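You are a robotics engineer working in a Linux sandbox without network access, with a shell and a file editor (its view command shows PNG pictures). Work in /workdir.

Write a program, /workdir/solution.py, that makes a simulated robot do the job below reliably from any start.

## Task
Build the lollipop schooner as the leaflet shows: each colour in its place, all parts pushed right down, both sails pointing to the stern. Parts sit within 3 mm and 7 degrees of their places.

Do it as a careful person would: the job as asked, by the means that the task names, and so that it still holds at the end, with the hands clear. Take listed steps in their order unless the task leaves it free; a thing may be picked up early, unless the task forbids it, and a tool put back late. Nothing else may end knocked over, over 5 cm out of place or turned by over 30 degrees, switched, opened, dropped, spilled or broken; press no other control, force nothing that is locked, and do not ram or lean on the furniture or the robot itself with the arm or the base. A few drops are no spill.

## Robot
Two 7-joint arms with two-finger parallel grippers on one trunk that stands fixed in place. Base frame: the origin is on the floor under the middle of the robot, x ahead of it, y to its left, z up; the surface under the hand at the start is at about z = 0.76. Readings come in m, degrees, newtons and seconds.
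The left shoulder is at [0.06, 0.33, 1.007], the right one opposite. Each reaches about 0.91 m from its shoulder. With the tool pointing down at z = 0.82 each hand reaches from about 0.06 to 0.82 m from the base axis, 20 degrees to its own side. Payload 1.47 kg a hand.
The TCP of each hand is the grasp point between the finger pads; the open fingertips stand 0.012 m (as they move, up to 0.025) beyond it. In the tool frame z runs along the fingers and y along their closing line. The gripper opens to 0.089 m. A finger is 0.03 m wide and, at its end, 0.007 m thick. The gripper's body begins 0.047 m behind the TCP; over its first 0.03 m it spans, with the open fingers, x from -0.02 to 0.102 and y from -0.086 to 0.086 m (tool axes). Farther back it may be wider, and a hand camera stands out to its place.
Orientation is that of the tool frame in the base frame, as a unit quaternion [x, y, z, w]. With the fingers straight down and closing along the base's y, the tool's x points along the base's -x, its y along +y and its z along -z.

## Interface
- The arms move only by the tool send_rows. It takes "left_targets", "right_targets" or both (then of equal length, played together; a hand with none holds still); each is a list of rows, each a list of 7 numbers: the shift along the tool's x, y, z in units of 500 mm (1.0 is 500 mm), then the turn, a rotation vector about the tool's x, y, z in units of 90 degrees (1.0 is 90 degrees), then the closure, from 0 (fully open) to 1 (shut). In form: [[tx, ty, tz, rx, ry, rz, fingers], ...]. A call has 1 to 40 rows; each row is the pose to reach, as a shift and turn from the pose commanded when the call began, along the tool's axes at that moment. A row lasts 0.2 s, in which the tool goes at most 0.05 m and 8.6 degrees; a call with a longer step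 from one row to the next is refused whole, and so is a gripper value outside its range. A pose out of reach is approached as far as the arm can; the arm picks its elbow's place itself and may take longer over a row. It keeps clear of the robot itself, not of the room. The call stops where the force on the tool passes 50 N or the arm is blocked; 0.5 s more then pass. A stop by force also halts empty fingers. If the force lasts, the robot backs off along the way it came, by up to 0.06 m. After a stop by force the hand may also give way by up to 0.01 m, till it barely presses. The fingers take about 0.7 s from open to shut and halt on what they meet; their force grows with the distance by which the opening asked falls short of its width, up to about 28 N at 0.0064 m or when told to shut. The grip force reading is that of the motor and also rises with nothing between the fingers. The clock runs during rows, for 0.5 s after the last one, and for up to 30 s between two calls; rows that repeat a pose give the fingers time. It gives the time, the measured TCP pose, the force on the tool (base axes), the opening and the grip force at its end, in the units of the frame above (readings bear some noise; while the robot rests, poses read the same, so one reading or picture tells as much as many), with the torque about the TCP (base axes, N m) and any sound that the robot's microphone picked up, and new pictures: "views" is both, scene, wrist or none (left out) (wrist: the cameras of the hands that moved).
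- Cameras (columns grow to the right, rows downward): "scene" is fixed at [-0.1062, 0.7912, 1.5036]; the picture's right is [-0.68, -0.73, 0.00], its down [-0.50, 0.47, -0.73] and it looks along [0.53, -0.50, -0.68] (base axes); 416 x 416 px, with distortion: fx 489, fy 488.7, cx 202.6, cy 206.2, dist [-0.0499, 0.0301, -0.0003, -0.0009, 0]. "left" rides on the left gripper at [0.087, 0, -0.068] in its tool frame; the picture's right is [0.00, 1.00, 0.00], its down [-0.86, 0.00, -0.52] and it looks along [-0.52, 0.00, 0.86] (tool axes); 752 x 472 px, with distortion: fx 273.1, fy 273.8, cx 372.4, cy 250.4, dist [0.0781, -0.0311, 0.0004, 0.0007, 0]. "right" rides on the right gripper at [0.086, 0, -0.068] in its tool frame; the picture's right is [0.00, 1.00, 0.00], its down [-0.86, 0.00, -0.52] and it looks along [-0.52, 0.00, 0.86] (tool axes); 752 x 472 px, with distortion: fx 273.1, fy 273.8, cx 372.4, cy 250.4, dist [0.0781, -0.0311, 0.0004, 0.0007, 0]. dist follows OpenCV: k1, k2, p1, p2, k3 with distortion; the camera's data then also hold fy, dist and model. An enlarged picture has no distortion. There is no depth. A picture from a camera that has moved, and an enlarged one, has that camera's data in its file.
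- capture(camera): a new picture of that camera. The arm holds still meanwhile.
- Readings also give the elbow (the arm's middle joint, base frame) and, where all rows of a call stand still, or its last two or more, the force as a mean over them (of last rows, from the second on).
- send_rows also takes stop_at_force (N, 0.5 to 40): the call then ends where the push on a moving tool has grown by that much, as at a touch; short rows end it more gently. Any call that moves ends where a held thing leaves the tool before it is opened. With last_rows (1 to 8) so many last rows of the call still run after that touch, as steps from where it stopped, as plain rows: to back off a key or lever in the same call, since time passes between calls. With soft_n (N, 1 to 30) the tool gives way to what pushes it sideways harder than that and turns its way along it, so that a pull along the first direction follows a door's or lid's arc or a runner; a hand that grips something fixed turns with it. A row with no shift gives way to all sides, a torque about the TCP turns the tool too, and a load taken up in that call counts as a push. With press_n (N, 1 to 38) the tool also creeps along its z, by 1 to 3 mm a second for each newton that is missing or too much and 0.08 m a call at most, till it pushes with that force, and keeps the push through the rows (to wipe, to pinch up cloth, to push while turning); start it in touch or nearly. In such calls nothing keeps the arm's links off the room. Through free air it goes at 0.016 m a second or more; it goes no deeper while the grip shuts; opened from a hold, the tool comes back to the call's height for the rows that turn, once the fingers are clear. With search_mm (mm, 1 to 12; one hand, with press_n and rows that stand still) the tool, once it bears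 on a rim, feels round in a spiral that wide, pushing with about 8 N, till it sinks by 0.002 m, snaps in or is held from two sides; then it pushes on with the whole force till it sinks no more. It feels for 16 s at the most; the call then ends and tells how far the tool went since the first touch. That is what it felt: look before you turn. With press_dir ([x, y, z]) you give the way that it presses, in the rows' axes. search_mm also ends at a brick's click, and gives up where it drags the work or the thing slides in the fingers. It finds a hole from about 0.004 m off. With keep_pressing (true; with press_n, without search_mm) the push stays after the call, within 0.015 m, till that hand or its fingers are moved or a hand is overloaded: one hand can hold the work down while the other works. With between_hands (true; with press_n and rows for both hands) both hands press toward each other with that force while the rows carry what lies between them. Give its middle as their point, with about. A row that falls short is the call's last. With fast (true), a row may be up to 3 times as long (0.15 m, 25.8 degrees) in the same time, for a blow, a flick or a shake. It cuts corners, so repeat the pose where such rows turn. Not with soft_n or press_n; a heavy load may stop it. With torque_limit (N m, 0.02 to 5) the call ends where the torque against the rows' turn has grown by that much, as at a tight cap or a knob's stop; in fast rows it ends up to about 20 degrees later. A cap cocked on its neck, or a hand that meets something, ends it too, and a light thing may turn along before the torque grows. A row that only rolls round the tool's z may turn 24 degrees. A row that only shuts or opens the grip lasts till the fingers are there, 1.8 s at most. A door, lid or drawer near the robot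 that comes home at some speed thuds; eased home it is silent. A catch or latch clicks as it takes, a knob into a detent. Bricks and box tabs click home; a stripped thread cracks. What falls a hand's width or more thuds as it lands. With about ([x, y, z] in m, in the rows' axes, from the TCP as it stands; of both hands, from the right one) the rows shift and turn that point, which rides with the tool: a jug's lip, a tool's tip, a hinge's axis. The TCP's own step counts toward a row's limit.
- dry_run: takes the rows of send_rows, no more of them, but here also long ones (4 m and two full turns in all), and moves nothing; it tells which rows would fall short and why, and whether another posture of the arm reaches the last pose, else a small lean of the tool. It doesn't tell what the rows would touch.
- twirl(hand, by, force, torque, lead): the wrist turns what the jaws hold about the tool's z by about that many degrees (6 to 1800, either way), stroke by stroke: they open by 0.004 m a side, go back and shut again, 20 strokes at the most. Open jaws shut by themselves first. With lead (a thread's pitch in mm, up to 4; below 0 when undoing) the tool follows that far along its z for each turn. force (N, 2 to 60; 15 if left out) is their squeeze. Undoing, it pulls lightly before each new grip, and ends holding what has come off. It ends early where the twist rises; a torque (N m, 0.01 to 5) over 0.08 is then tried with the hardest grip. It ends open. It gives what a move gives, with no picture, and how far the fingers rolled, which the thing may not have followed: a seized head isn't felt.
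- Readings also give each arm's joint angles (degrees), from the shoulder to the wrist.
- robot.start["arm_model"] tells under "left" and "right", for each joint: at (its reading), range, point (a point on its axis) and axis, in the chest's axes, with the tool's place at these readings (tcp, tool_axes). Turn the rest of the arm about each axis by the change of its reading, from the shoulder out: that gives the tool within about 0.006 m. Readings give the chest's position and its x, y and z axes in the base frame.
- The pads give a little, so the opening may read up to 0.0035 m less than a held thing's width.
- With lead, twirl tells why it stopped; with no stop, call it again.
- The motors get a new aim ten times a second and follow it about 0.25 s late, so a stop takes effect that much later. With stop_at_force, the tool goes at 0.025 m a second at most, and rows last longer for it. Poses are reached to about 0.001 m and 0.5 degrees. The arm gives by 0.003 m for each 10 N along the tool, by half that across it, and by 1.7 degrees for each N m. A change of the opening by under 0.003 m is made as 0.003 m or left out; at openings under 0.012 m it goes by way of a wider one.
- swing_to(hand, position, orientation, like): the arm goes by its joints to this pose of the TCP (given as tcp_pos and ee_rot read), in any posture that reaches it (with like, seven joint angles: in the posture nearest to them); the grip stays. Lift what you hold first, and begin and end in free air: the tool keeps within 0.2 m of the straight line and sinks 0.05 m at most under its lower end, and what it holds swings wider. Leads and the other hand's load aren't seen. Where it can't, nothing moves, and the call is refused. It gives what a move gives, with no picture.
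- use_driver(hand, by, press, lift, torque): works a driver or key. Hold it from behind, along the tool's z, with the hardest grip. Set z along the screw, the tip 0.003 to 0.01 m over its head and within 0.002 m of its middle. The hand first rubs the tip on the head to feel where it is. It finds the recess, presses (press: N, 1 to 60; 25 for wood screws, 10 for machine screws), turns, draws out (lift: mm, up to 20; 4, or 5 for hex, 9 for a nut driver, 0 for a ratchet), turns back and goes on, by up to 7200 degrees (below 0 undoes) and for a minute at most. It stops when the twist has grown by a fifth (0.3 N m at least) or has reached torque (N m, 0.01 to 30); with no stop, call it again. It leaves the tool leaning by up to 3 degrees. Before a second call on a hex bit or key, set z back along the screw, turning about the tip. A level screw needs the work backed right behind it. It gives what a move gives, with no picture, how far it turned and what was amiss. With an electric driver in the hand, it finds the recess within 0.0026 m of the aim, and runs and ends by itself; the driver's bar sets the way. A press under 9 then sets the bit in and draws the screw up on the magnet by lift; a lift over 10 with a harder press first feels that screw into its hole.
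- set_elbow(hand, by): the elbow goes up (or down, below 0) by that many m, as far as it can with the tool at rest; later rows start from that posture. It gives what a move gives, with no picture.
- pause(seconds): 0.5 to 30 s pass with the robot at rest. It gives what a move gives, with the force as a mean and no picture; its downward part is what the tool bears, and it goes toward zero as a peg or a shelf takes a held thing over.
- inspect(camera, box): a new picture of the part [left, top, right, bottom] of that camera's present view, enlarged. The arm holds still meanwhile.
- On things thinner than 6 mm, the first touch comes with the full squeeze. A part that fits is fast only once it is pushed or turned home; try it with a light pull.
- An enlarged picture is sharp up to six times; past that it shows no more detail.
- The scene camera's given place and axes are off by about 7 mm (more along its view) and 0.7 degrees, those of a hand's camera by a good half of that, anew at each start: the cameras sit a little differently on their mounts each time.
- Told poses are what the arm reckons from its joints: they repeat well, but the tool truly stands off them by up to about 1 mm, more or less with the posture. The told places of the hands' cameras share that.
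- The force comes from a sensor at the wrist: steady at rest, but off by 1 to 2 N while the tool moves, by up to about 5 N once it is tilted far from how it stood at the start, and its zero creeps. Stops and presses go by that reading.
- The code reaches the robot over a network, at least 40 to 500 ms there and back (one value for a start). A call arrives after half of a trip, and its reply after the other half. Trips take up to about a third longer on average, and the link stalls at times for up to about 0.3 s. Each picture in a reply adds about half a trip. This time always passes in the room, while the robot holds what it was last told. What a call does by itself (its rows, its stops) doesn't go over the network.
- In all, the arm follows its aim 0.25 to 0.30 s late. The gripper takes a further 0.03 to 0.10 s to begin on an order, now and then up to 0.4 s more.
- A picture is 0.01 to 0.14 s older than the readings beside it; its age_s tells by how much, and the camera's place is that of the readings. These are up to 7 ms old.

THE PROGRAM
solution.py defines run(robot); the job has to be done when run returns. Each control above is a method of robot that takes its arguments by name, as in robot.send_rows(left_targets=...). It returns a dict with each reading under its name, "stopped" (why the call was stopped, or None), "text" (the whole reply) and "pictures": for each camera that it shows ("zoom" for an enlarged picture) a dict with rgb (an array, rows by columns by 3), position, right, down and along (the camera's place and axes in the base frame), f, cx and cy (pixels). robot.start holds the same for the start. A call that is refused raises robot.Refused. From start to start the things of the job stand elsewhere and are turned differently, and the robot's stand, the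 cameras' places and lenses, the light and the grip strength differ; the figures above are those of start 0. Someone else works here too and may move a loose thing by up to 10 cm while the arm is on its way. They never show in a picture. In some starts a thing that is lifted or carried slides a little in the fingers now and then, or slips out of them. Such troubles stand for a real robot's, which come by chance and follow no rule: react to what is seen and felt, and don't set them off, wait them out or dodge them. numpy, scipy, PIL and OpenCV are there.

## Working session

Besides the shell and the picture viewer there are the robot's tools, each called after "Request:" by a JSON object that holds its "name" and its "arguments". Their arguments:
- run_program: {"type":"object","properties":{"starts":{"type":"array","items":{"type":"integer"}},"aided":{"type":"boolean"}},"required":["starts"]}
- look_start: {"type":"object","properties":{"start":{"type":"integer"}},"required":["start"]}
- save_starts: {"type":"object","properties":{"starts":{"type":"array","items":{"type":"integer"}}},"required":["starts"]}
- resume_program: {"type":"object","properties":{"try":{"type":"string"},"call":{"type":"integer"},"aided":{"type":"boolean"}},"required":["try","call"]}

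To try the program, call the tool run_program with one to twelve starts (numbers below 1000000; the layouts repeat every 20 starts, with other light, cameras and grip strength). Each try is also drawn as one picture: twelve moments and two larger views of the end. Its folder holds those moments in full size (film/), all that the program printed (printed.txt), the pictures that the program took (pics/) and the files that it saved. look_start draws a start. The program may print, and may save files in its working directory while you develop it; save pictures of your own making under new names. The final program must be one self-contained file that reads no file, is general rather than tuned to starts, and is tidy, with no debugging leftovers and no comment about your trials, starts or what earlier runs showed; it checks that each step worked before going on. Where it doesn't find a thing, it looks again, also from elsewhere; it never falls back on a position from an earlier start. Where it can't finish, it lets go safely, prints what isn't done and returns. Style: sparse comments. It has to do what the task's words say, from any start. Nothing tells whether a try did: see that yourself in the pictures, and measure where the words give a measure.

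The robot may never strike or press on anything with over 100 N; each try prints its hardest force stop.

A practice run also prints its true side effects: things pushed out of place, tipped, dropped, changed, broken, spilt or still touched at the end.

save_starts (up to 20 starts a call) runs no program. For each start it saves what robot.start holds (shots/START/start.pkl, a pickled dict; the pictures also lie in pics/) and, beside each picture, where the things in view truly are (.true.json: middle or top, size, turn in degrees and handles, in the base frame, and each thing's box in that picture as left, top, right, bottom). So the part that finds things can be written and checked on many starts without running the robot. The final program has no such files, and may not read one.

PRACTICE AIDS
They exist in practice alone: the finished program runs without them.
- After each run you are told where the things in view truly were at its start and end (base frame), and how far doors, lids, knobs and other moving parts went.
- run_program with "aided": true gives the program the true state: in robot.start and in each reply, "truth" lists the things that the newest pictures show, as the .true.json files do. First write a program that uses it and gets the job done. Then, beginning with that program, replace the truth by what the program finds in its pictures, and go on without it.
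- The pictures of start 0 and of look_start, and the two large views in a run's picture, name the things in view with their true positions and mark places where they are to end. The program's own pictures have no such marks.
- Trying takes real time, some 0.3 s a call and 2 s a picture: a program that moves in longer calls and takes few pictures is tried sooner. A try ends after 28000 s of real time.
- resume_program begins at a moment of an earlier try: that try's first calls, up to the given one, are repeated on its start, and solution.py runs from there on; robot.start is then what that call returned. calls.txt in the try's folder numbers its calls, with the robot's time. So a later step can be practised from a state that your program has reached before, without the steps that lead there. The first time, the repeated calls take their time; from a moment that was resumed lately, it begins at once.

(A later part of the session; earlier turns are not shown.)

Request:
{"name": "run_program", "arguments": {"starts": [250,251,252,253,254,255,256,257,258,259], "aided": false}}

```text
start 250: the program ran to its end; ended at 892 s after 477 calls; force stops 0; side effects: none; picture: runs/065_start250/film.png
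truly, at the start (base frame, m): boat hull middle [0.494, 0.239, 0.789], turned -92.0 degrees; mast middle [0.423, 0.577, 0.867], turned -89.0 degrees; red sail middle [0.57, 0.493, 0.817], turned -89.0 degrees; yellow pennant middle [0.502, 0.683, 0.779], turned 46.0 degrees; mast middle [0.425, 0.502, 0.867], turned -89.0 degrees; white sail middle [0.505, 0.501, 0.817], turned -89.0 degrees; blue pennant middle [0.403, 0.678, 0.779], turned -92.0 degrees; red lollipop middle [0.673, 0.02, 0.769], turned -125.0 degrees; teal lollipop middle [0.663, -0.064, 0.773], turned -24.0 degrees; teal lollipop middle [0.493, -0.183, 0.779], turned -39.0 degrees; red lollipop middle [0.486, -0.22, 0.774], turned -84.0 degrees; white cabin middle [0.406, -0.183, 0.786], turned 130.0 degrees; small lifebuoy middle [0.384, -0.058, 0.772], turned 114.0 degrees; red rudder middle [0.49, -0.228, 0.766], turned 153.0 degrees; rigging board middle [0.493, 0.558, 0.782], turned -89.0 degrees; lollipop board middle [0.512, -0.065, 0.785], turned -90.0 degrees
truly, at the end (base frame, m): boat hull middle [0.492, 0.238, 0.789], turned -94.0 degrees; mast middle [0.487, 0.162, 0.881], turned -142.0 degrees; red sail middle [0.49, 0.194, 0.904], turned -95.0 degrees; yellow pennant middle [0.488, 0.179, 0.969], turned -94.0 degrees; mast middle [0.494, 0.264, 0.881], turned -113.0 degrees; white sail middle [0.497, 0.306, 0.904], turned -94.0 degrees; blue pennant middle [0.495, 0.282, 0.969], turned -93.0 degrees; red lollipop middle [0.525, 0.239, 0.825], turned 89.0 degrees; teal lollipop middle [0.522, 0.191, 0.825], turned 33.0 degrees; teal lollipop middle [0.459, 0.243, 0.825], turned 26.0 degrees; red lollipop middle [0.456, 0.195, 0.825], turned -87.0 degrees; white cabin middle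 [0.497, 0.321, 0.827], turned 86.0 degrees; small lifebuoy middle [0.497, 0.32, 0.842], turned 176.0 degrees; red rudder middle [0.502, 0.388, 0.799], turned -94.0 degrees; side plate middle [0.48, -0.49, 0.77], turned -90.0 degrees; rigging board middle [0.493, 0.558, 0.782], turned -89.0 degrees
Trouble: the lifebuoy does not sit right.
Trouble: the red lollipop is not where it was.
The schooner is built.

start 251: the program ran to its end; ended at 956 s after 488 calls; force stops 0; side effects: none; picture: runs/065_start251/film.png
truly, at the start (base frame, m): boat hull middle [0.51, 0.115, 0.789], turned -136.0 degrees; mast middle [0.432, 0.449, 0.867], turned -90.0 degrees; red sail middle [0.577, 0.363, 0.817], turned -90.0 degrees; yellow pennant middle [0.556, 0.541, 0.779], turned 80.0 degrees; mast middle [0.432, 0.374, 0.867], turned -90.0 degrees; white sail middle [0.512, 0.373, 0.817], turned -90.0 degrees; blue pennant middle [0.557, 0.478, 0.779], turned -90.0 degrees; red lollipop middle [0.609, -0.121, 0.782], turned 172.0 degrees; teal lollipop middle [0.576, -0.183, 0.811], turned -93.0 degrees; teal lollipop middle [0.52, -0.342, 0.782], turned -120.0 degrees; red lollipop middle [0.528, -0.23, 0.782], turned 21.0 degrees; white cabin middle [0.459, -0.096, 0.786], turned 48.0 degrees; small lifebuoy middle [0.394, -0.342, 0.774], turned 67.0 degrees; red rudder middle [0.392, -0.211, 0.775], turned 143.0 degrees; lollipop board middle [0.501, -0.208, 0.785], turned -93.0 degrees; rigging board middle [0.502, 0.43, 0.782], turned -90.0 degrees
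truly, at the end (base frame, m): boat hull middle [0.51, 0.115, 0.789], turned -136.0 degrees; mast middle [0.455, 0.062, 0.881], turned -101.0 degrees; red sail middle [0.477, 0.085, 0.904], turned -133.0 degrees; yellow pennant middle [0.467, 0.074, 0.969], turned -135.0 degrees; mast middle [0.528, 0.133, 0.881], turned -124.0 degrees; white sail middle [0.559, 0.162, 0.904], turned -136.0 degrees; blue pennant middle [0.54, 0.145, 0.969], turned -136.0 degrees; red lollipop middle [0.536, 0.094, 0.825], turned -152.0 degrees; teal lollipop middle [0.501, 0.06, 0.825], turned 53.0 degrees; teal lollipop middle [0.489, 0.14, 0.825], turned 63.0 degrees; red lollipop middle [0.455, 0.107, 0.825], turned 35.0 degrees; white cabin middle [0.569, 0.173, 0.827], turned 45.0 degrees; small lifebuoy middle [0.569, 0.173, 0.842], turned -136.0 degrees; red rudder middle [0.618, 0.22, 0.799], turned -136.0 degrees; side plate middle [0.48, -0.64, 0.77], turned -90.0 degrees; rigging board middle [0.502, 0.43, 0.782], turned -90.0 degrees
The schooner is built.

start 252: the program ran to its end; ended at 755 s after 423 calls; force stops 0; side effects: none; picture: runs/065_start252/film.png
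truly, at the start (base frame, m): boat hull middle [0.438, 0.053, 0.789], turned -93.0 degrees; mast middle [0.34, 0.374, 0.867], turned -90.0 degrees; red sail middle [0.485, 0.287, 0.817], turned -90.0 degrees; yellow pennant middle [0.31, 0.467, 0.779], turned 46.0 degrees; mast middle [0.34, 0.299, 0.867], turned -90.0 degrees; white sail middle [0.42, 0.297, 0.817], turned -90.0 degrees; blue pennant middle [0.446, 0.51, 0.77], turned -167.0 degrees; red lollipop middle [0.38, -0.294, 0.778], turned 23.0 degrees; teal lollipop middle [0.424, -0.279, 0.778], turned -171.0 degrees; teal lollipop middle [0.42, -0.335, 0.782], turned -166.0 degrees; red lollipop middle [0.489, -0.291, 0.793], turned -169.0 degrees; white cabin middle [0.312, -0.184, 0.786], turned 11.0 degrees; small lifebuoy middle [0.296, -0.328, 0.775], turned 43.0 degrees; red rudder middle [0.299, -0.385, 0.774], turned 161.0 degrees; lollipop board middle [0.388, -0.256, 0.785], turned -91.0 degrees; schooner leaflet middle [0.67, 0.03, 0.893], turned -90.0 degrees
truly, at the end (base frame, m): boat hull middle [0.438, 0.053, 0.789], turned -93.0 degrees; mast middle [0.439, 0.078, 0.881], turned -126.0 degrees; red sail middle [0.436, 0.009, 0.904], turned -92.0 degrees; yellow pennant middle [0.435, -0.006, 0.969], turned -93.0 degrees; mast middle [0.434, -0.023, 0.881], turned -125.0 degrees; white sail middle [0.441, 0.12, 0.904], turned -92.0 degrees; blue pennant middle [0.44, 0.095, 0.969], turned -92.0 degrees; red lollipop middle [0.403, 0.009, 0.825], turned -36.0 degrees; teal lollipop middle [0.406, 0.058, 0.825], turned 163.0 degrees; teal lollipop middle [0.469, 0.007, 0.825], turned -149.0 degrees; red lollipop middle [0.471, 0.055, 0.825], turned 113.0 degrees; white cabin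 middle [0.442, 0.136, 0.827], turned 88.0 degrees; small lifebuoy middle [0.442, 0.137, 0.842], turned -3.0 degrees; red rudder middle [0.445, 0.203, 0.799], turned -93.0 degrees; rigging board middle [0.41, 0.355, 0.782], turned -90.0 degrees; wrapped whale biscuit middle [0.598, 0.597, 0.813], turned -54.0 degrees
The schooner is built.

start 253: the program ran to its end; ended at 836 s after 416 calls; force stops 0; side effects: none; picture: runs/065_start253/film.png
truly, at the start (base frame, m): boat hull middle [0.483, 0.244, 0.789], turned -101.0 degrees; mast middle [0.439, 0.576, 0.867], turned -90.0 degrees; red sail middle [0.585, 0.489, 0.817], turned -90.0 degrees; yellow pennant middle [0.56, 0.699, 0.77], turned 172.0 degrees; mast middle [0.44, 0.501, 0.867], turned -90.0 degrees; white sail middle [0.52, 0.499, 0.817], turned -90.0 degrees; blue pennant middle [0.386, 0.577, 0.779], turned 23.0 degrees; red lollipop middle [0.62, 0.048, 0.782], turned 26.0 degrees; teal lollipop middle [0.543, -0.04, 0.778], turned -10.0 degrees; teal lollipop middle [0.516, -0.121, 0.778], turned 178.0 degrees; red lollipop middle [0.562, -0.098, 0.794], turned -63.0 degrees; white cabin middle [0.415, -0.17, 0.786], turned -80.0 degrees; small lifebuoy middle [0.549, -0.188, 0.775], turned 171.0 degrees; red rudder middle [0.469, -0.233, 0.766], turned 145.0 degrees; rigging board middle [0.509, 0.556, 0.782], turned -90.0 degrees; lollipop board middle [0.512, -0.065, 0.785], turned -90.0 degrees
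truly, at the end (base frame, m): boat hull middle [0.483, 0.244, 0.789], turned -101.0 degrees; mast middle [0.468, 0.169, 0.881], turned -146.0 degrees; red sail middle [0.474, 0.2, 0.904], turned -101.0 degrees; yellow pennant middle [0.472, 0.186, 0.97], turned -103.0 degrees; mast middle [0.488, 0.27, 0.881], turned -119.0 degrees; white sail middle [0.496, 0.311, 0.904], turned -101.0 degrees; blue pennant middle [0.491, 0.287, 0.969], turned -100.0 degrees; red lollipop middle [0.442, 0.206, 0.825], turned 99.0 degrees; teal lollipop middle [0.45, 0.254, 0.825], turned 93.0 degrees; teal lollipop middle [0.506, 0.194, 0.825], turned -147.0 degrees; red lollipop middle [0.516, 0.241, 0.825], turned 104.0 degrees; white cabin middle [0.498, 0.325, 0.827], turned 79.0 degrees; small lifebuoy middle [0.499, 0.326, 0.842], turned -101.0 degrees; red rudder middle [0.512, 0.391, 0.799], turned -102.0 degrees; side plate middle [0.48, -0.49, 0.77], turned -90.0 degrees; rigging board middle [0.509, 0.556, 0.782], turned -90.0 degrees
The schooner is built.

start 254: the program ran to its end; ended at 802 s after 421 calls; force stops 0; side effects: none; picture: runs/065_start254/film.png
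truly, at the start (base frame, m): boat hull middle [0.422, 0.255, 0.789], turned 102.0 degrees; mast middle [0.372, 0.612, 0.867], turned -90.0 degrees; red sail middle [0.517, 0.525, 0.817], turned -90.0 degrees; yellow pennant middle [0.465, 0.676, 0.779], turned -152.0 degrees; mast middle [0.372, 0.537, 0.867], turned -90.0 degrees; white sail middle [0.452, 0.535, 0.817], turned -90.0 degrees; blue pennant middle [0.39, 0.688, 0.779], turned -169.0 degrees; red lollipop middle [0.558, 0.044, 0.782], turned 25.0 degrees; teal lollipop middle [0.53, -0.041, 0.811], turned -91.0 degrees; teal lollipop middle [0.564, -0.158, 0.778], turned -2.0 degrees; red lollipop middle [0.633, -0.08, 0.769], turned -93.0 degrees; white cabin middle [0.469, -0.095, 0.786], turned -175.0 degrees; small lifebuoy middle [0.384, -0.057, 0.775], turned -64.0 degrees; red rudder middle [0.37, -0.151, 0.775], turned 23.0 degrees; rigging board middle [0.442, 0.592, 0.782], turned -90.0 degrees; lollipop board middle [0.456, -0.069, 0.785], turned -91.0 degrees
truly, at the end (base frame, m): boat hull middle [0.421, 0.255, 0.789], turned 102.0 degrees; mast middle [0.426, 0.23, 0.881], turned -135.0 degrees; red sail middle [0.413, 0.299, 0.904], turned 105.0 degrees; yellow pennant middle [0.409, 0.314, 0.97], turned 106.0 degrees; mast middle [0.405, 0.33, 0.881], turned -111.0 degrees; white sail middle [0.434, 0.189, 0.904], turned 101.0 degrees; blue pennant middle [0.43, 0.213, 0.969], turned 101.0 degrees; red lollipop middle [0.443, 0.307, 0.825], turned -42.0 degrees; teal lollipop middle [0.38, 0.292, 0.825], turned 58.0 degrees; teal lollipop middle [0.454, 0.259, 0.825], turned -57.0 degrees; red lollipop middle [0.389, 0.244, 0.825], turned 6.0 degrees; white cabin middle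 [0.439, 0.174, 0.827], turned -78.0 degrees; small lifebuoy middle [0.439, 0.174, 0.842], turned 12.0 degrees; red rudder middle [0.454, 0.109, 0.799], turned 105.0 degrees; side plate middle [0.43, -0.49, 0.77], turned -90.0 degrees; rigging board middle [0.442, 0.592, 0.782], turned -90.0 degrees
The schooner is built.

start 255: the program ran to its end; ended at 958 s after 513 calls; force stops 0; side effects: none; picture: runs/065_start255/film.png
truly, at the start (base frame, m): boat hull middle [0.475, 0.145, 0.789], turned -95.0 degrees; mast middle [0.435, 0.488, 0.867], turned -88.0 degrees; red sail middle [0.583, 0.405, 0.817], turned -88.0 degrees; yellow pennant middle [0.544, 0.529, 0.779], turned -113.0 degrees; mast middle [0.438, 0.413, 0.867], turned -88.0 degrees; white sail middle [0.518, 0.413, 0.817], turned -88.0 degrees; blue pennant middle [0.415, 0.379, 0.779], turned -176.0 degrees; red lollipop middle [0.669, -0.127, 0.769], turned -155.0 degrees; teal lollipop middle [0.647, -0.189, 0.774], turned -86.0 degrees; teal lollipop middle [0.662, -0.309, 0.773], turned 130.0 degrees; red lollipop middle [0.52, -0.203, 0.778], turned -138.0 degrees; white cabin middle [0.526, -0.104, 0.786], turned 42.0 degrees; small lifebuoy middle [0.387, -0.157, 0.773], turned -30.0 degrees; red rudder middle [0.527, -0.263, 0.775], turned 25.0 degrees; lollipop board middle [0.512, -0.165, 0.785], turned -90.0 degrees; rigging board middle [0.506, 0.47, 0.782], turned -88.0 degrees
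truly, at the end (base frame, m): boat hull middle [0.475, 0.145, 0.789], turned -95.0 degrees; mast middle [0.477, 0.17, 0.881], turned -129.0 degrees; red sail middle [0.472, 0.1, 0.904], turned -96.0 degrees; yellow pennant middle [0.471, 0.085, 0.97], turned -96.0 degrees; mast middle [0.469, 0.068, 0.881], turned -152.0 degrees; white sail middle [0.479, 0.212, 0.904], turned -92.0 degrees; blue pennant middle [0.479, 0.186, 0.97], turned -96.0 degrees; red lollipop middle [0.439, 0.103, 0.825], turned -72.0 degrees; teal lollipop middle [0.504, 0.097, 0.825], turned 174.0 degrees; teal lollipop middle [0.444, 0.15, 0.825], turned -11.0 degrees; red lollipop middle [0.508, 0.146, 0.825], turned 125.0 degrees; white cabin middle [0.483, 0.228, 0.827], turned 85.0 degrees; small lifebuoy middle [0.482, 0.228, 0.842], turned -5.0 degrees; red rudder middle [0.488, 0.295, 0.799], turned -95.0 degrees; side plate middle [0.48, -0.59, 0.77], turned -90.0 degrees; rigging board middle [0.506, 0.47, 0.782], turned -88.0 degrees
Trouble: the left arm was stopped on its way.
The schooner is built.

start 256: the program ran to its end; ended at 991 s after 525 calls; force stops 0; side effects: none; picture: runs/065_start256/film.png
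truly, at the start (base frame, m): boat hull middle [0.348, 0.055, 0.789], turned -99.0 degrees; mast middle [0.342, 0.385, 0.867], turned -90.0 degrees; red sail middle [0.487, 0.298, 0.817], turned -90.0 degrees; yellow pennant middle [0.274, 0.254, 0.765], turned 92.0 degrees; mast middle [0.342, 0.31, 0.867], turned -90.0 degrees; white sail middle [0.422, 0.308, 0.817], turned -90.0 degrees; blue pennant middle [0.419, 0.4, 0.779], turned -86.0 degrees; red lollipop middle [0.481, -0.206, 0.811], turned -94.0 degrees; teal lollipop middle [0.475, -0.267, 0.811], turned -94.0 degrees; teal lollipop middle [0.454, -0.493, 0.769], turned -148.0 degrees; red lollipop middle [0.472, -0.326, 0.811], turned -94.0 degrees; white cabin middle [0.391, -0.337, 0.786], turned -143.0 degrees; small lifebuoy middle [0.417, -0.182, 0.775], turned 110.0 degrees; red rudder middle [0.425, -0.244, 0.775], turned 137.0 degrees; schooner leaflet middle [0.67, 0.03, 0.893], turned -90.0 degrees; lollipop board middle [0.399, -0.291, 0.785], turned -94.0 degrees
truly, at the end (base frame, m): boat hull middle [0.348, 0.055, 0.789], turned -99.0 degrees; mast middle [0.352, 0.08, 0.881], turned -133.0 degrees; red sail middle [0.341, 0.01, 0.905], turned -99.0 degrees; yellow pennant middle [0.339, -0.005, 0.97], turned -99.0 degrees; mast middle [0.336, -0.021, 0.881], turned -142.0 degrees; white sail middle [0.36, 0.121, 0.904], turned -102.0 degrees; blue pennant middle [0.355, 0.097, 0.969], turned -100.0 degrees; red lollipop middle [0.38, 0.054, 0.825], turned 145.0 degrees; teal lollipop middle [0.374, 0.004, 0.825], turned -64.0 degrees; teal lollipop middle [0.316, 0.063, 0.825], turned 147.0 degrees; red lollipop middle [0.308, 0.016, 0.825], turned -171.0 degrees; white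 cabin middle [0.361, 0.136, 0.827], turned 81.0 degrees; small lifebuoy middle [0.361, 0.137, 0.842], turned 81.0 degrees; red rudder middle [0.371, 0.203, 0.799], turned -99.0 degrees; rigging board middle [0.411, 0.365, 0.782], turned -90.0 degrees; wrapped whale biscuit middle [0.597, 0.597, 0.813], turned -54.0 degrees
Trouble: the fore pennant does not sit right.
The schooner is built.

start 257: the program ran to its end; ended at 2146 s after 1134 calls; force stops 0; side effects: none; picture: runs/065_start257/film.png
truly, at the start (base frame, m): boat hull middle [0.49, 0.1, 0.789], turned -44.0 degrees; mast middle [0.421, 0.422, 0.867], turned -88.0 degrees; red sail middle [0.568, 0.339, 0.817], turned -88.0 degrees; yellow pennant middle [0.552, 0.431, 0.779], turned -11.0 degrees; mast middle [0.423, 0.347, 0.867], turned -88.0 degrees; white sail middle [0.503, 0.347, 0.817], turned -88.0 degrees; blue pennant middle [0.411, 0.507, 0.779], turned 114.0 degrees; red lollipop middle [0.557, -0.108, 0.782], turned 145.0 degrees; teal lollipop middle [0.532, -0.154, 0.782], turned 14.0 degrees; teal lollipop middle [0.492, -0.459, 0.769], turned -30.0 degrees; red lollipop middle [0.575, -0.243, 0.811], turned -93.0 degrees; white cabin middle [0.477, -0.131, 0.786], turned -99.0 degrees; small lifebuoy middle [0.51, -0.287, 0.775], turned -130.0 degrees; red rudder middle [0.445, -0.235, 0.775], turned -89.0 degrees; lollipop board middle [0.502, -0.21, 0.785], turned -93.0 degrees; rigging board middle [0.491, 0.405, 0.782], turned -88.0 degrees
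truly, at the end (base frame, m): boat hull middle [0.49, 0.1, 0.789], turned -44.0 degrees; mast middle [0.546, 0.047, 0.881], turned -133.0 degrees; red sail middle [0.522, 0.069, 0.904], turned -43.0 degrees; yellow pennant middle [0.534, 0.06, 0.97], turned -47.0 degrees; mast middle [0.471, 0.119, 0.881], turned -94.0 degrees; white sail middle [0.438, 0.145, 0.904], turned -37.0 degrees; blue pennant middle [0.487, 0.125, 0.97], turned -167.0 degrees; red lollipop middle [0.5, 0.044, 0.825], turned 76.0 degrees; teal lollipop middle [0.465, 0.079, 0.825], turned 71.0 degrees; teal lollipop middle [0.545, 0.092, 0.825], turned 6.0 degrees; red lollipop middle [0.512, 0.126, 0.825], turned 121.0 degrees; white cabin middle [0.429, 0.157, 0.827], turned -44.0 degrees; small lifebuoy middle [0.429, 0.158, 0.842], turned -44.0 degrees; red rudder middle [0.381, 0.204, 0.799], turned -44.0 degrees; side plate middle [0.48, -0.64, 0.77], turned -90.0 degrees; rigging board middle [0.491, 0.404, 0.782], turned -88.0 degrees
Trouble: the mainsail does not sit right.
Trouble: the main pennant does not sit right.
Trouble: the blue pennant is not where it was.
Trouble: the blue pennant is nowhere to be seen.
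Trouble: the blue pennant is nowhere to be seen.
Trouble: the blue pennant is not where it was.
Trouble: the blue pennant is not where it was.
Trouble: no hold on the blue pennant.
Trouble: the blue pennant is not where it was.
Trouble: the blue pennant is not where it was.
Trouble: the blue pennant is not where it was.
Trouble: the blue pennant is not where it was.
Trouble: the blue pennant is not where it was.
Not done: main pennant.

start 258: the program ran to its end; ended at 1092 s after 494 calls; force stops 0; side effects: none; picture: runs/065_start258/film.png
truly, at the start (base frame, m): boat hull middle [0.438, 0.108, 0.789], turned -91.0 degrees; mast middle [0.342, 0.435, 0.867], turned -90.0 degrees; red sail middle [0.487, 0.347, 0.817], turned -90.0 degrees; yellow pennant middle [0.288, 0.328, 0.779], turned -46.0 degrees; mast middle [0.342, 0.36, 0.867], turned -90.0 degrees; white sail middle [0.422, 0.357, 0.817], turned -90.0 degrees; blue pennant middle [0.366, 0.524, 0.779], turned 27.0 degrees; red lollipop middle [0.447, -0.106, 0.778], turned 179.0 degrees; teal lollipop middle [0.533, -0.171, 0.774], turned -5.0 degrees; teal lollipop middle [0.497, -0.342, 0.79], turned 104.0 degrees; red lollipop middle [0.517, -0.254, 0.792], turned 76.0 degrees; white cabin middle [0.281, -0.07, 0.783], turned 73.0 degrees; small lifebuoy middle [0.439, -0.26, 0.775], turned 82.0 degrees; red rudder middle [0.275, -0.22, 0.77], turned -165.0 degrees; lollipop board middle [0.412, -0.215, 0.785], turned -90.0 degrees; schooner leaflet middle [0.67, 0.08, 0.893], turned -90.0 degrees
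truly, at the end (base frame, m): boat hull middle [0.44, 0.107, 0.789], turned -90.0 degrees; mast middle [0.44, 0.133, 0.881], turned -147.0 degrees; red sail middle [0.439, 0.063, 0.904], turned -89.0 degrees; yellow pennant middle [0.44, 0.048, 0.969], turned -94.0 degrees; mast middle [0.439, 0.031, 0.881], turned -106.0 degrees; white sail middle [0.442, 0.175, 0.904], turned -92.0 degrees; blue pennant middle [0.44, 0.15, 0.969], turned -91.0 degrees; red lollipop middle [0.407, 0.063, 0.825], turned 147.0 degrees; teal lollipop middle [0.406, 0.11, 0.825], turned 86.0 degrees; teal lollipop middle [0.472, 0.062, 0.825], turned 171.0 degrees; red lollipop middle [0.474, 0.11, 0.825], turned 88.0 degrees; white cabin middle [0.44, 0.19, 0.827], turned -91.0 degrees; small lifebuoy middle [0.441, 0.19, 0.842], turned 179.0 degrees; red rudder middle [0.44, 0.257, 0.799], turned -90.0 degrees; side plate middle [0.38, -0.64, 0.77], turned -90.0 degrees; rigging board middle [0.412, 0.415, 0.782], turned -90.0 degrees
Trouble: the foresail does not sit right.
The schooner is built.

start 259: the program ran to its end; ended at 878 s after 470 calls; force stops 0; side effects: none; picture: runs/065_start259/film.png
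truly, at the start (base frame, m): boat hull middle [0.524, 0.191, 0.789], turned -93.0 degrees; mast middle [0.384, 0.548, 0.867], turned -93.0 degrees; red sail middle [0.523, 0.452, 0.817], turned -93.0 degrees; yellow pennant middle [0.481, 0.582, 0.779], turned -128.0 degrees; mast middle [0.379, 0.473, 0.867], turned -93.0 degrees; white sail middle [0.459, 0.466, 0.817], turned -93.0 degrees; blue pennant middle [0.425, 0.622, 0.779], turned 143.0 degrees; red lollipop middle [0.538, -0.026, 0.811], turned -90.0 degrees; teal lollipop middle [0.64, -0.099, 0.769], turned 33.0 degrees; teal lollipop middle [0.474, -0.199, 0.778], turned 39.0 degrees; red lollipop middle [0.466, -0.294, 0.769], turned -33.0 degrees; white cabin middle [0.41, -0.113, 0.786], turned 73.0 degrees; small lifebuoy middle [0.344, -0.15, 0.775], turned 111.0 degrees; red rudder middle [0.358, -0.242, 0.789], turned 28.0 degrees; lollipop board middle [0.462, -0.115, 0.785], turned -90.0 degrees; rigging board middle [0.453, 0.523, 0.782], turned -93.0 degrees
truly, at the end (base frame, m): boat hull middle [0.524, 0.191, 0.789], turned -92.0 degrees; mast middle [0.525, 0.216, 0.881], turned -139.0 degrees; red sail middle [0.523, 0.146, 0.905], turned -93.0 degrees; yellow pennant middle [0.522, 0.131, 0.97], turned -91.0 degrees; mast middle [0.521, 0.114, 0.881], turned -145.0 degrees; white sail middle [0.528, 0.258, 0.904], turned -93.0 degrees; blue pennant middle [0.526, 0.234, 0.969], turned -90.0 degrees; red lollipop middle [0.558, 0.193, 0.825], turned -151.0 degrees; teal lollipop middle [0.491, 0.196, 0.825], turned 111.0 degrees; teal lollipop middle [0.555, 0.145, 0.825], turned -171.0 degrees; red lollipop middle [0.488, 0.147, 0.825], turned -58.0 degrees; white cabin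 middle [0.527, 0.274, 0.827], turned 88.0 degrees; small lifebuoy middle [0.527, 0.274, 0.842], turned 177.0 degrees; red rudder middle [0.531, 0.341, 0.799], turned -93.0 degrees; rigging board middle [0.453, 0.523, 0.782], turned -93.0 degrees; side plate middle [0.43, -0.54, 0.77], turned -90.0 degrees
Trouble: no hold on the yellow pennant.
The schooner is built.
```

```bash
cd /workdir; cat chk.py; cat > /tmp/r65.txt <<'EOF'
truly, at the end (base frame, m): boat hull middle [0.492, 0.238, 0.789], turned -94.0 degrees; mast middle [0.487, 0.162, 0.881], turned -142.0 degrees; red sail middle [0.49, 0.194, 0.904], turned -95.0 degrees; yellow pennant middle [0.488, 0.179, 0.969], turned -94.0 degrees; mast middle [0.494, 0.264, 0.881], turned -113.0 degrees; white sail middle [0.497, 0.306, 0.904], turned -94.0 degrees; blue pennant middle [0.495, 0.282, 0.969], turned -93.0 degrees; red lollipop middle [0.525, 0.239, 0.825], turned 89.0 degrees; teal lollipop middle [0.522, 0.191, 0.825], turned 33.0 degrees; teal lollipop middle [0.459, 0.243, 0.825], turned 26.0 degrees; red lollipop middle [0.456, 0.195, 0.825], turned -87.0 degrees; white cabin middle [0.497, 0.321, 0.827], turned 86.0 degrees; small lifebuoy middle [0.497, 0.32, 0.842], turned 176.0 degrees; red rudder middle [0.502, 0.388, 0.799], turned -94.0 degrees; side plate middle [0.48, -0.49, 0.77], turned -90.0 degrees; rigging board middle [0.493, 0.558, 0.782], turned -89.0 degrees
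truly, at the end (base frame, m): boat hull middle [0.51, 0.115, 0.789], turned -136.0 degrees; mast middle [0.455, 0.062, 0.881], turned -101.0 degrees; red sail middle [0.477, 0.085, 0.904], turned -133.0 degrees; yellow pennant middle [0.467, 0.074, 0.969], turned -135.0 degrees; mast middle [0.528, 0.133, 0.881], turned -124.0 degrees; white sail middle [0.559, 0.162, 0.904], turned -136.0 degrees; blue pennant middle [0.54, 0.145, 0.969], turned -136.0 degrees; red lollipop middle [0.536, 0.094, 0.825], turned -152.0 degrees; teal lollipop middle [0.501, 0.06, 0.825], turned 53.0 degrees; teal lollipop middle [0.489, 0.14, 0.825], turned 63.0 degrees; red lollipop middle [0.455, 0.107, 0.825], turned 35.0 degrees; white cabin middle [0.569, 0.173, 0.827], turned 45.0 degrees; small lifebuoy middle [0.569, 0.173, 0.842], turned -136.0 degrees; red rudder middle [0.618, 0.22, 0.799], turned -136.0 degrees; side plate middle [0.48, -0.64, 0.77], turned -90.0 degrees; rigging board middle [0.502, 0.43, 0.782], turned -90.0 degrees
truly, at the end (base frame, m): boat hull middle [0.438, 0.053, 0.789], turned -93.0 degrees; mast middle [0.439, 0.078, 0.881], turned -126.0 degrees; red sail middle [0.436, 0.009, 0.904], turned -92.0 degrees; yellow pennant middle [0.435, -0.006, 0.969], turned -93.0 degrees; mast middle [0.434, -0.023, 0.881], turned -125.0 degrees; white sail middle [0.441, 0.12, 0.904], turned -92.0 degrees; blue pennant middle [0.44, 0.095, 0.969], turned -92.0 degrees; red lollipop middle [0.403, 0.009, 0.825], turned -36.0 degrees; teal lollipop middle [0.406, 0.058, 0.825], turned 163.0 degrees; teal lollipop middle [0.469, 0.007, 0.825], turned -149.0 degrees; red lollipop middle [0.471, 0.055, 0.825], turned 113.0 degrees; white cabin middle [0.442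, 0.136, 0.827], turned 88.0 degrees; small lifebuoy middle [0.442, 0.137, 0.842], turned -3.0 degrees; red rudder middle [0.445, 0.203, 0.799], turned -93.0 degrees; rigging board middle [0.41, 0.355, 0.782], turned -90.0 degrees; wrapped whale biscuit middle [0.598, 0.597, 0.813], turned -54.0 degrees
truly, at the end (base frame, m): boat hull middle [0.483, 0.244, 0.789], turned -101.0 degrees; mast middle [0.468, 0.169, 0.881], turned -146.0 degrees; red sail middle [0.474, 0.2, 0.904], turned -101.0 degrees; yellow pennant middle [0.472, 0.186, 0.97], turned -103.0 degrees; mast middle [0.488, 0.27, 0.881], turned -119.0 degrees; white sail middle [0.496, 0.311, 0.904], turned -101.0 degrees; blue pennant middle [0.491, 0.287, 0.969], turned -100.0 degrees; red lollipop middle [0.442, 0.206, 0.825], turned 99.0 degrees; teal lollipop middle [0.45, 0.254, 0.825], turned 93.0 degrees; teal lollipop middle [0.506, 0.194, 0.825], turned -147.0 degrees; red lollipop middle [0.516, 0.241, 0.825], turned 104.0 degrees; white cabin middle [0.498, 0.325, 0.827], turned 79.0 degrees; small lifebuoy middle [0.499, 0.326, 0.842], turned -101.0 degrees; red rudder middle [0.512, 0.391, 0.799], turned -102.0 degrees; side plate middle [0.48, -0.49, 0.77], turned -90.0 degrees; rigging board middle [0.509, 0.556, 0.782], turned -90.0 degrees
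truly, at the end (base frame, m): boat hull middle [0.421, 0.255, 0.789], turned 102.0 degrees; mast middle [0.426, 0.23, 0.881], turned -135.0 degrees; red sail middle [0.413, 0.299, 0.904], turned 105.0 degrees; yellow pennant middle [0.409, 0.314, 0.97], turned 106.0 degrees; mast middle [0.405, 0.33, 0.881], turned -111.0 degrees; white sail middle [0.434, 0.189, 0.904], turned 101.0 degrees; blue pennant middle [0.43, 0.213, 0.969], turned 101.0 degrees; red lollipop middle [0.443, 0.307, 0.825], turned -42.0 degrees; teal lollipop middle [0.38, 0.292, 0.825], turned 58.0 degrees; teal lollipop middle [0.454, 0.259, 0.825], turned -57.0 degrees; red lollipop middle [0.389, 0.244, 0.825], turned 6.0 degrees; white cabin middle [0.439, 0.174, 0.827], turned -78.0 degrees; small lifebuoy middle [0.439, 0.174, 0.842], turned 12.0 degrees; red rudder middle [0.454, 0.109, 0.799], turned 105.0 degrees; side plate middle [0.43, -0.49, 0.77], turned -90.0 degrees; rigging board middle [0.442, 0.592, 0.782], turned -90.0 degrees
truly, at the end (base frame, m): boat hull middle [0.475, 0.145, 0.789], turned -95.0 degrees; mast middle [0.477, 0.17, 0.881], turned -129.0 degrees; red sail middle [0.472, 0.1, 0.904], turned -96.0 degrees; yellow pennant middle [0.471, 0.085, 0.97], turned -96.0 degrees; mast middle [0.469, 0.068, 0.881], turned -152.0 degrees; white sail middle [0.479, 0.212, 0.904], turned -92.0 degrees; blue pennant middle [0.479, 0.186, 0.97], turned -96.0 degrees; red lollipop middle [0.439, 0.103, 0.825], turned -72.0 degrees; teal lollipop middle [0.504, 0.097, 0.825], turned 174.0 degrees; teal lollipop middle [0.444, 0.15, 0.825], turned -11.0 degrees; red lollipop middle [0.508, 0.146, 0.825], turned 125.0 degrees; white cabin middle [0.483, 0.228,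 0.827], turned 85.0 degrees; small lifebuoy middle [0.482, 0.228, 0.842], turned -5.0 degrees; red rudder middle [0.488, 0.295, 0.799], turned -95.0 degrees; side plate middle [0.48, -0.59, 0.77], turned -90.0 degrees; rigging board middle [0.506, 0.47, 0.782], turned -88.0 degrees
truly, at the end (base frame, m): boat hull middle [0.348, 0.055, 0.789], turned -99.0 degrees; mast middle [0.352, 0.08, 0.881], turned -133.0 degrees; red sail middle [0.341, 0.01, 0.905], turned -99.0 degrees; yellow pennant middle [0.339, -0.005, 0.97], turned -99.0 degrees; mast middle [0.336, -0.021, 0.881], turned -142.0 degrees; white sail middle [0.36, 0.121, 0.904], turned -102.0 degrees; blue pennant middle [0.355, 0.097, 0.969], turned -100.0 degrees; red lollipop middle [0.38, 0.054, 0.825], turned 145.0 degrees; teal lollipop middle [0.374, 0.004, 0.825], turned -64.0 degrees; teal lollipop middle [0.316, 0.063, 0.825], turned 147.0 degrees; red lollipop middle [0.308, 0.016, 0.825], turned -171.0 degrees; white cabin middle [0.361, 0.136, 0.827], turned 81.0 degrees; small lifebuoy middle [0.361, 0.137, 0.842], turned 81.0 degrees; red rudder middle [0.371, 0.203, 0.799], turned -99.0 degrees; rigging board middle [0.411, 0.365, 0.782], turned -90.0 degrees; wrapped whale biscuit middle [0.597, 0.597, 0.813], turned -54.0 degrees
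truly, at the end (base frame, m): boat hull middle [0.49, 0.1, 0.789], turned -44.0 degrees; mast middle [0.546, 0.047, 0.881], turned -133.0 degrees; red sail middle [0.522, 0.069, 0.904], turned -43.0 degrees; yellow pennant middle [0.534, 0.06, 0.97], turned -47.0 degrees; mast middle [0.471, 0.119, 0.881], turned -94.0 degrees; white sail middle [0.438, 0.145, 0.904], turned -37.0 degrees; blue pennant middle [0.487, 0.125, 0.97], turned -167.0 degrees; red lollipop middle [0.5, 0.044, 0.825], turned 76.0 degrees; teal lollipop middle [0.465, 0.079, 0.825], turned 71.0 degrees; teal lollipop middle [0.545, 0.092, 0.825], turned 6.0 degrees; red lollipop middle [0.512, 0.126, 0.825], turned 121.0 degrees; white cabin middle [0.429, 0.157, 0.827], turned -44.0 degrees; small lifebuoy middle [0.429, 0.158, 0.842], turned -44.0 degrees; red rudder middle [0.381, 0.204, 0.799], turned -44.0 degrees; side plate middle [0.48, -0.64, 0.77], turned -90.0 degrees; rigging board middle [0.491, 0.404, 0.782], turned -88.0 degrees
truly, at the end (base frame, m): boat hull middle [0.44, 0.107, 0.789], turned -90.0 degrees; mast middle [0.44, 0.133, 0.881], turned -147.0 degrees; red sail middle [0.439, 0.063, 0.904], turned -89.0 degrees; yellow pennant middle [0.44, 0.048, 0.969], turned -94.0 degrees; mast middle [0.439, 0.031, 0.881], turned -106.0 degrees; white sail middle [0.442, 0.175, 0.904], turned -92.0 degrees; blue pennant middle [0.44, 0.15, 0.969], turned -91.0 degrees; red lollipop middle [0.407, 0.063, 0.825], turned 147.0 degrees; teal lollipop middle [0.406, 0.11, 0.825], turned 86.0 degrees; teal lollipop middle [0.472, 0.062, 0.825], turned 171.0 degrees; red lollipop middle [0.474, 0.11, 0.825], turned 88.0 degrees; white cabin middle [0.44, 0.19, 0.827],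 turned -91.0 degrees; small lifebuoy middle [0.441, 0.19, 0.842], turned 179.0 degrees; red rudder middle [0.44, 0.257, 0.799], turned -90.0 degrees; side plate middle [0.38, -0.64, 0.77], turned -90.0 degrees; rigging board middle [0.412, 0.415, 0.782], turned -90.0 degrees
truly, at the end (base frame, m): boat hull middle [0.524, 0.191, 0.789], turned -92.0 degrees; mast middle [0.525, 0.216, 0.881], turned -139.0 degrees; red sail middle [0.523, 0.146, 0.905], turned -93.0 degrees; yellow pennant middle [0.522, 0.131, 0.97], turned -91.0 degrees; mast middle [0.521, 0.114, 0.881], turned -145.0 degrees; white sail middle [0.528, 0.258, 0.904], turned -93.0 degrees; blue pennant middle [0.526, 0.234, 0.969], turned -90.0 degrees; red lollipop middle [0.558, 0.193, 0.825], turned -151.0 degrees; teal lollipop middle [0.491, 0.196, 0.825], turned 111.0 degrees; teal lollipop middle [0.555, 0.145, 0.825], turned -171.0 degrees; red lollipop middle [0.488, 0.147, 0.825], turned -58.0 degrees; white cabin middle [0.527, 0.274, 0.827], turned 88.0 degrees; small lifebuoy middle [0.527, 0.274, 0.842], turned 177.0 degrees; red rudder middle [0.531, 0.341, 0.799], turned -93.0 degrees; rigging board middle [0.453, 0.523, 0.782], turned -93.0 degrees; side plate middle [0.43, -0.54, 0.77], turned -90.0 degrees
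EOF
python3 chk.py < /tmp/r65.txt; cat runs/065_start257/printed.txt; ls runs/065_start257/pics | wc -l
```

```text
# chk.py < text: errors of the true end poses against the hull
import re,sys,numpy as np
P={'red rudder':[(-124,0,-11)],'white cabin':[(-57.5,0,17.5)],'small lifebuoy':[(-57.5,0,32)],'mast':[(0,0,71),(102,0,71)],'red lollipop':[(22,33,15),(70,-33,15)],'teal lollipop':[(70,33,15),(22,-33,15)],
'white sail':[(-41.5,0,94)],'red sail':[(102-31.5,0,94)],'blue pennant':[(-16.5,0,160)],'yellow pennant':[(85.5,0,160)]}
for l in sys.stdin:
    it=[(n.strip(),np.array(eval(p))*1e3,float(a)) for n,p,a in re.findall(r'([a-z ]+) middle (\[[^\]]*\]), turned (-?[\d.]+)',l)]
    if not it: continue
    _,h,a=[i for i in it if i[0]=='boat hull'][0]; r=np.radians(a); R=np.array([[np.cos(r),-np.sin(r),0],[np.sin(r),np.cos(r),0],[0,0,1]]); o=h-R@[25,0,0]; o[2]=810
    s=[]
    for n,p,b in it:
        if n in P:
            d=min(((p-o)@R-q for q in P[n]),key=np.linalg.norm); k={'white cabin':180,'small lifebuoy':90}.get(n,360); t=0 if 'mast' in n or 'lolli' in n else (b-a+k/2)%k-k/2
            s.append(f"{n.split()[0][0]}{n.split()[-1][:3]} {d[0]:.1f},{d[1]:.1f}/{d[2]:.0f}/{t:.0f}")
    print(len(s),'; '.join(s))
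13 mmas -0.8,0.3/0/0; rsai -1.5,1.1/0/-1; ypen -1.4,0.1/-1/0; mmas -1.1,0.2/0/0; wsai -1.7,0.2/0/0; bpen -2.6,-0.1/-1/1; rlol -0.3,-0.2/0/0; tlol -0.2,0.2/0/0; tlol 0.3,-0.3/0/0; rlol 0.4,0.1/0/0; wcab -0.6,-0.8/-0/0; slif 0.4,-0.7/0/0; rrud -1.3,-0.5/0/0
13 mmas -0.6,-0.1/0/0; rsai -0.9,-1.3/0/3; ypen -1.1,-0.4/-1/1; mmas -0.5,-0.4/0/0; wsai -1.4,0.2/0/0; bpen -0.9,-0.7/-1/0; rlol -1.1,0.2/0/0; tlol -0.3,0.3/0/0; tlol 0.7,0.4/0/0; rlol 0.1,0.5/0/0; wcab -0.2,-0.7/-0/1; slif -0.2,-0.7/0/0; rrud -1.6,-0.5/0/0
13 mmas -0.0,-0.3/0/0; rsai -1.5,0.3/0/1; ypen -1.4,0.1/-1/0; mmas -0.9,-0.0/0/0; wsai -0.6,-0.5/0/1; bpen -0.5,-0.2/-1/1; rlol 0.8,0.4/0/0; tlol -0.3,0.8/0/0; tlol -0.7,0.4/0/0; rlol -0.7,-0.1/0/0; wcab -0.6,-0.3/-0/1; slif -1.6,-0.4/0/0; rrud -1.2,-0.9/0/0
13 mmas -0.5,-0.4/0/0; rsai -0.6,-0.4/0/0; ypen -1.5,0.3/0/-2; mmas -1.5,-0.1/0/0; wsai -1.7,-0.0/0/0; bpen -2.2,-0.4/-1/1; rlol 0.1,0.0/0/0; tlol -0.5,-1.3/0/0; tlol -0.3,-0.9/0/0; rlol -0.4,-0.0/0/0; wcab 0.1,-0.7/-0/0; slif -1.0,0.1/0/0; rrud -0.8,0.4/0/-1
13 mmas -0.5,0.3/0/0; rsai -0.8,-1.3/0/3; ypen -0.3,-0.5/0/4; mmas -0.3,0.1/0/0; wsai -0.8,1.0/0/-1; bpen -1.5,-0.1/-1/-1; rlol 1.3,0.7/0/0; tlol -0.3,-0.6/0/0; tlol 0.1,-0.1/0/0; rlol -1.1,0.6/0/0; wcab -0.5,-0.8/-0/0; slif -0.5,-0.8/0/0; rrud -0.7,-1.9/0/3
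13 mmas -0.1,-0.2/0/0; rsai -0.4,0.9/0/-1; ypen -0.4,1.2/0/-1; mmas 0.2,0.7/0/0; wsai -0.6,-1.9/0/3; bpen 0.3,0.4/0/-1; rlol -0.0,0.8/0/0; tlol 0.3,0.1/0/0; tlol 0.7,1.7/0/0; rlol -0.9,-0.2/0/0; wcab -0.9,0.7/-0/0; slif -0.8,-0.3/0/0; rrud -1.6,-0.1/0/0
13 mmas -0.3,0.0/0/0; rsai 0.0,0.1/1/0; ypen 0.2,0.5/0/0; mmas -0.1,0.0/0/0; wsai -0.6,1.5/0/-3; bpen -1.1,0.3/-1/-1; rlol -1.0,-1.2/0/0; tlol 1.3,0.7/0/0; tlol 0.1,0.1/0/0; rlol -0.2,-0.4/0/0; wcab 0.5,0.2/-0/0; slif -0.5,0.0/0/0; rrud -0.8,-0.4/0/0
13 mmas 0.1,0.8/0/0; rsai -0.9,-0.1/0/1; ypen -1.1,1.8/0/-3; mmas -1.9,0.5/0/0; wsai -2.2,-3.8/0/7; bpen 22.0,15.9/0/-123; rlol 1.1,-0.3/0/0; tlol -0.4,0.5/0/0; tlol 0.1,-0.5/0/0; rlol 0.8,1.0/0/0; wcab -1.0,-1.4/-0/0; slif -1.7,-0.7/0/0; rrud -1.7,-0.9/0/0
13 mmas -1.0,0.0/0/0; rsai -1.5,-1.0/0/1; ypen -1.5,-0.0/-1/-4; mmas -1.0,-1.0/0/0; wsai -1.5,2.0/0/-2; bpen -1.5,0.0/-1/-1; rlol -1.0,-0.0/0/0; tlol -0.0,-1.0/0/0; tlol 0.0,-1.0/0/0; rlol 0.0,1.0/0/0; wcab -0.5,0.0/-0/-1; slif -0.5,1.0/0/-1; rrud -1.0,0.0/0/0
13 mmas -0.0,0.1/0/0; rsai -0.5,0.6/1/-1; ypen -0.5,0.1/0/1; mmas 0.1,-0.3/0/0; wsai -0.6,1.7/0/-1; bpen -1.5,0.5/-1/2; rlol -0.2,0.9/0/0; tlol -0.8,-0.2/0/0; tlol -0.1,-0.4/0/0; rlol 0.2,-1.4/0/0; wcab -0.6,0.1/-0/0; slif -0.6,0.1/0/-1; rrud -1.2,1.8/0/-1
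Trouble: the mainsail does not sit right.
Trouble: the main pennant does not sit right.
Trouble: the blue pennant is not where it was.
Trouble: the blue pennant is nowhere to be seen.
Trouble: the blue pennant is nowhere to be seen.
Trouble: the blue pennant is not where it was.
Trouble: the blue pennant is not where it was.
Trouble: no hold on the blue pennant.
Trouble: the blue pennant is not where it was.
Trouble: the blue pennant is not where it was.
Trouble: the blue pennant is not where it was.
Trouble: the blue pennant is not where it was.
Trouble: the blue pennant is not where it was.
Not done: main pennant.
728
```

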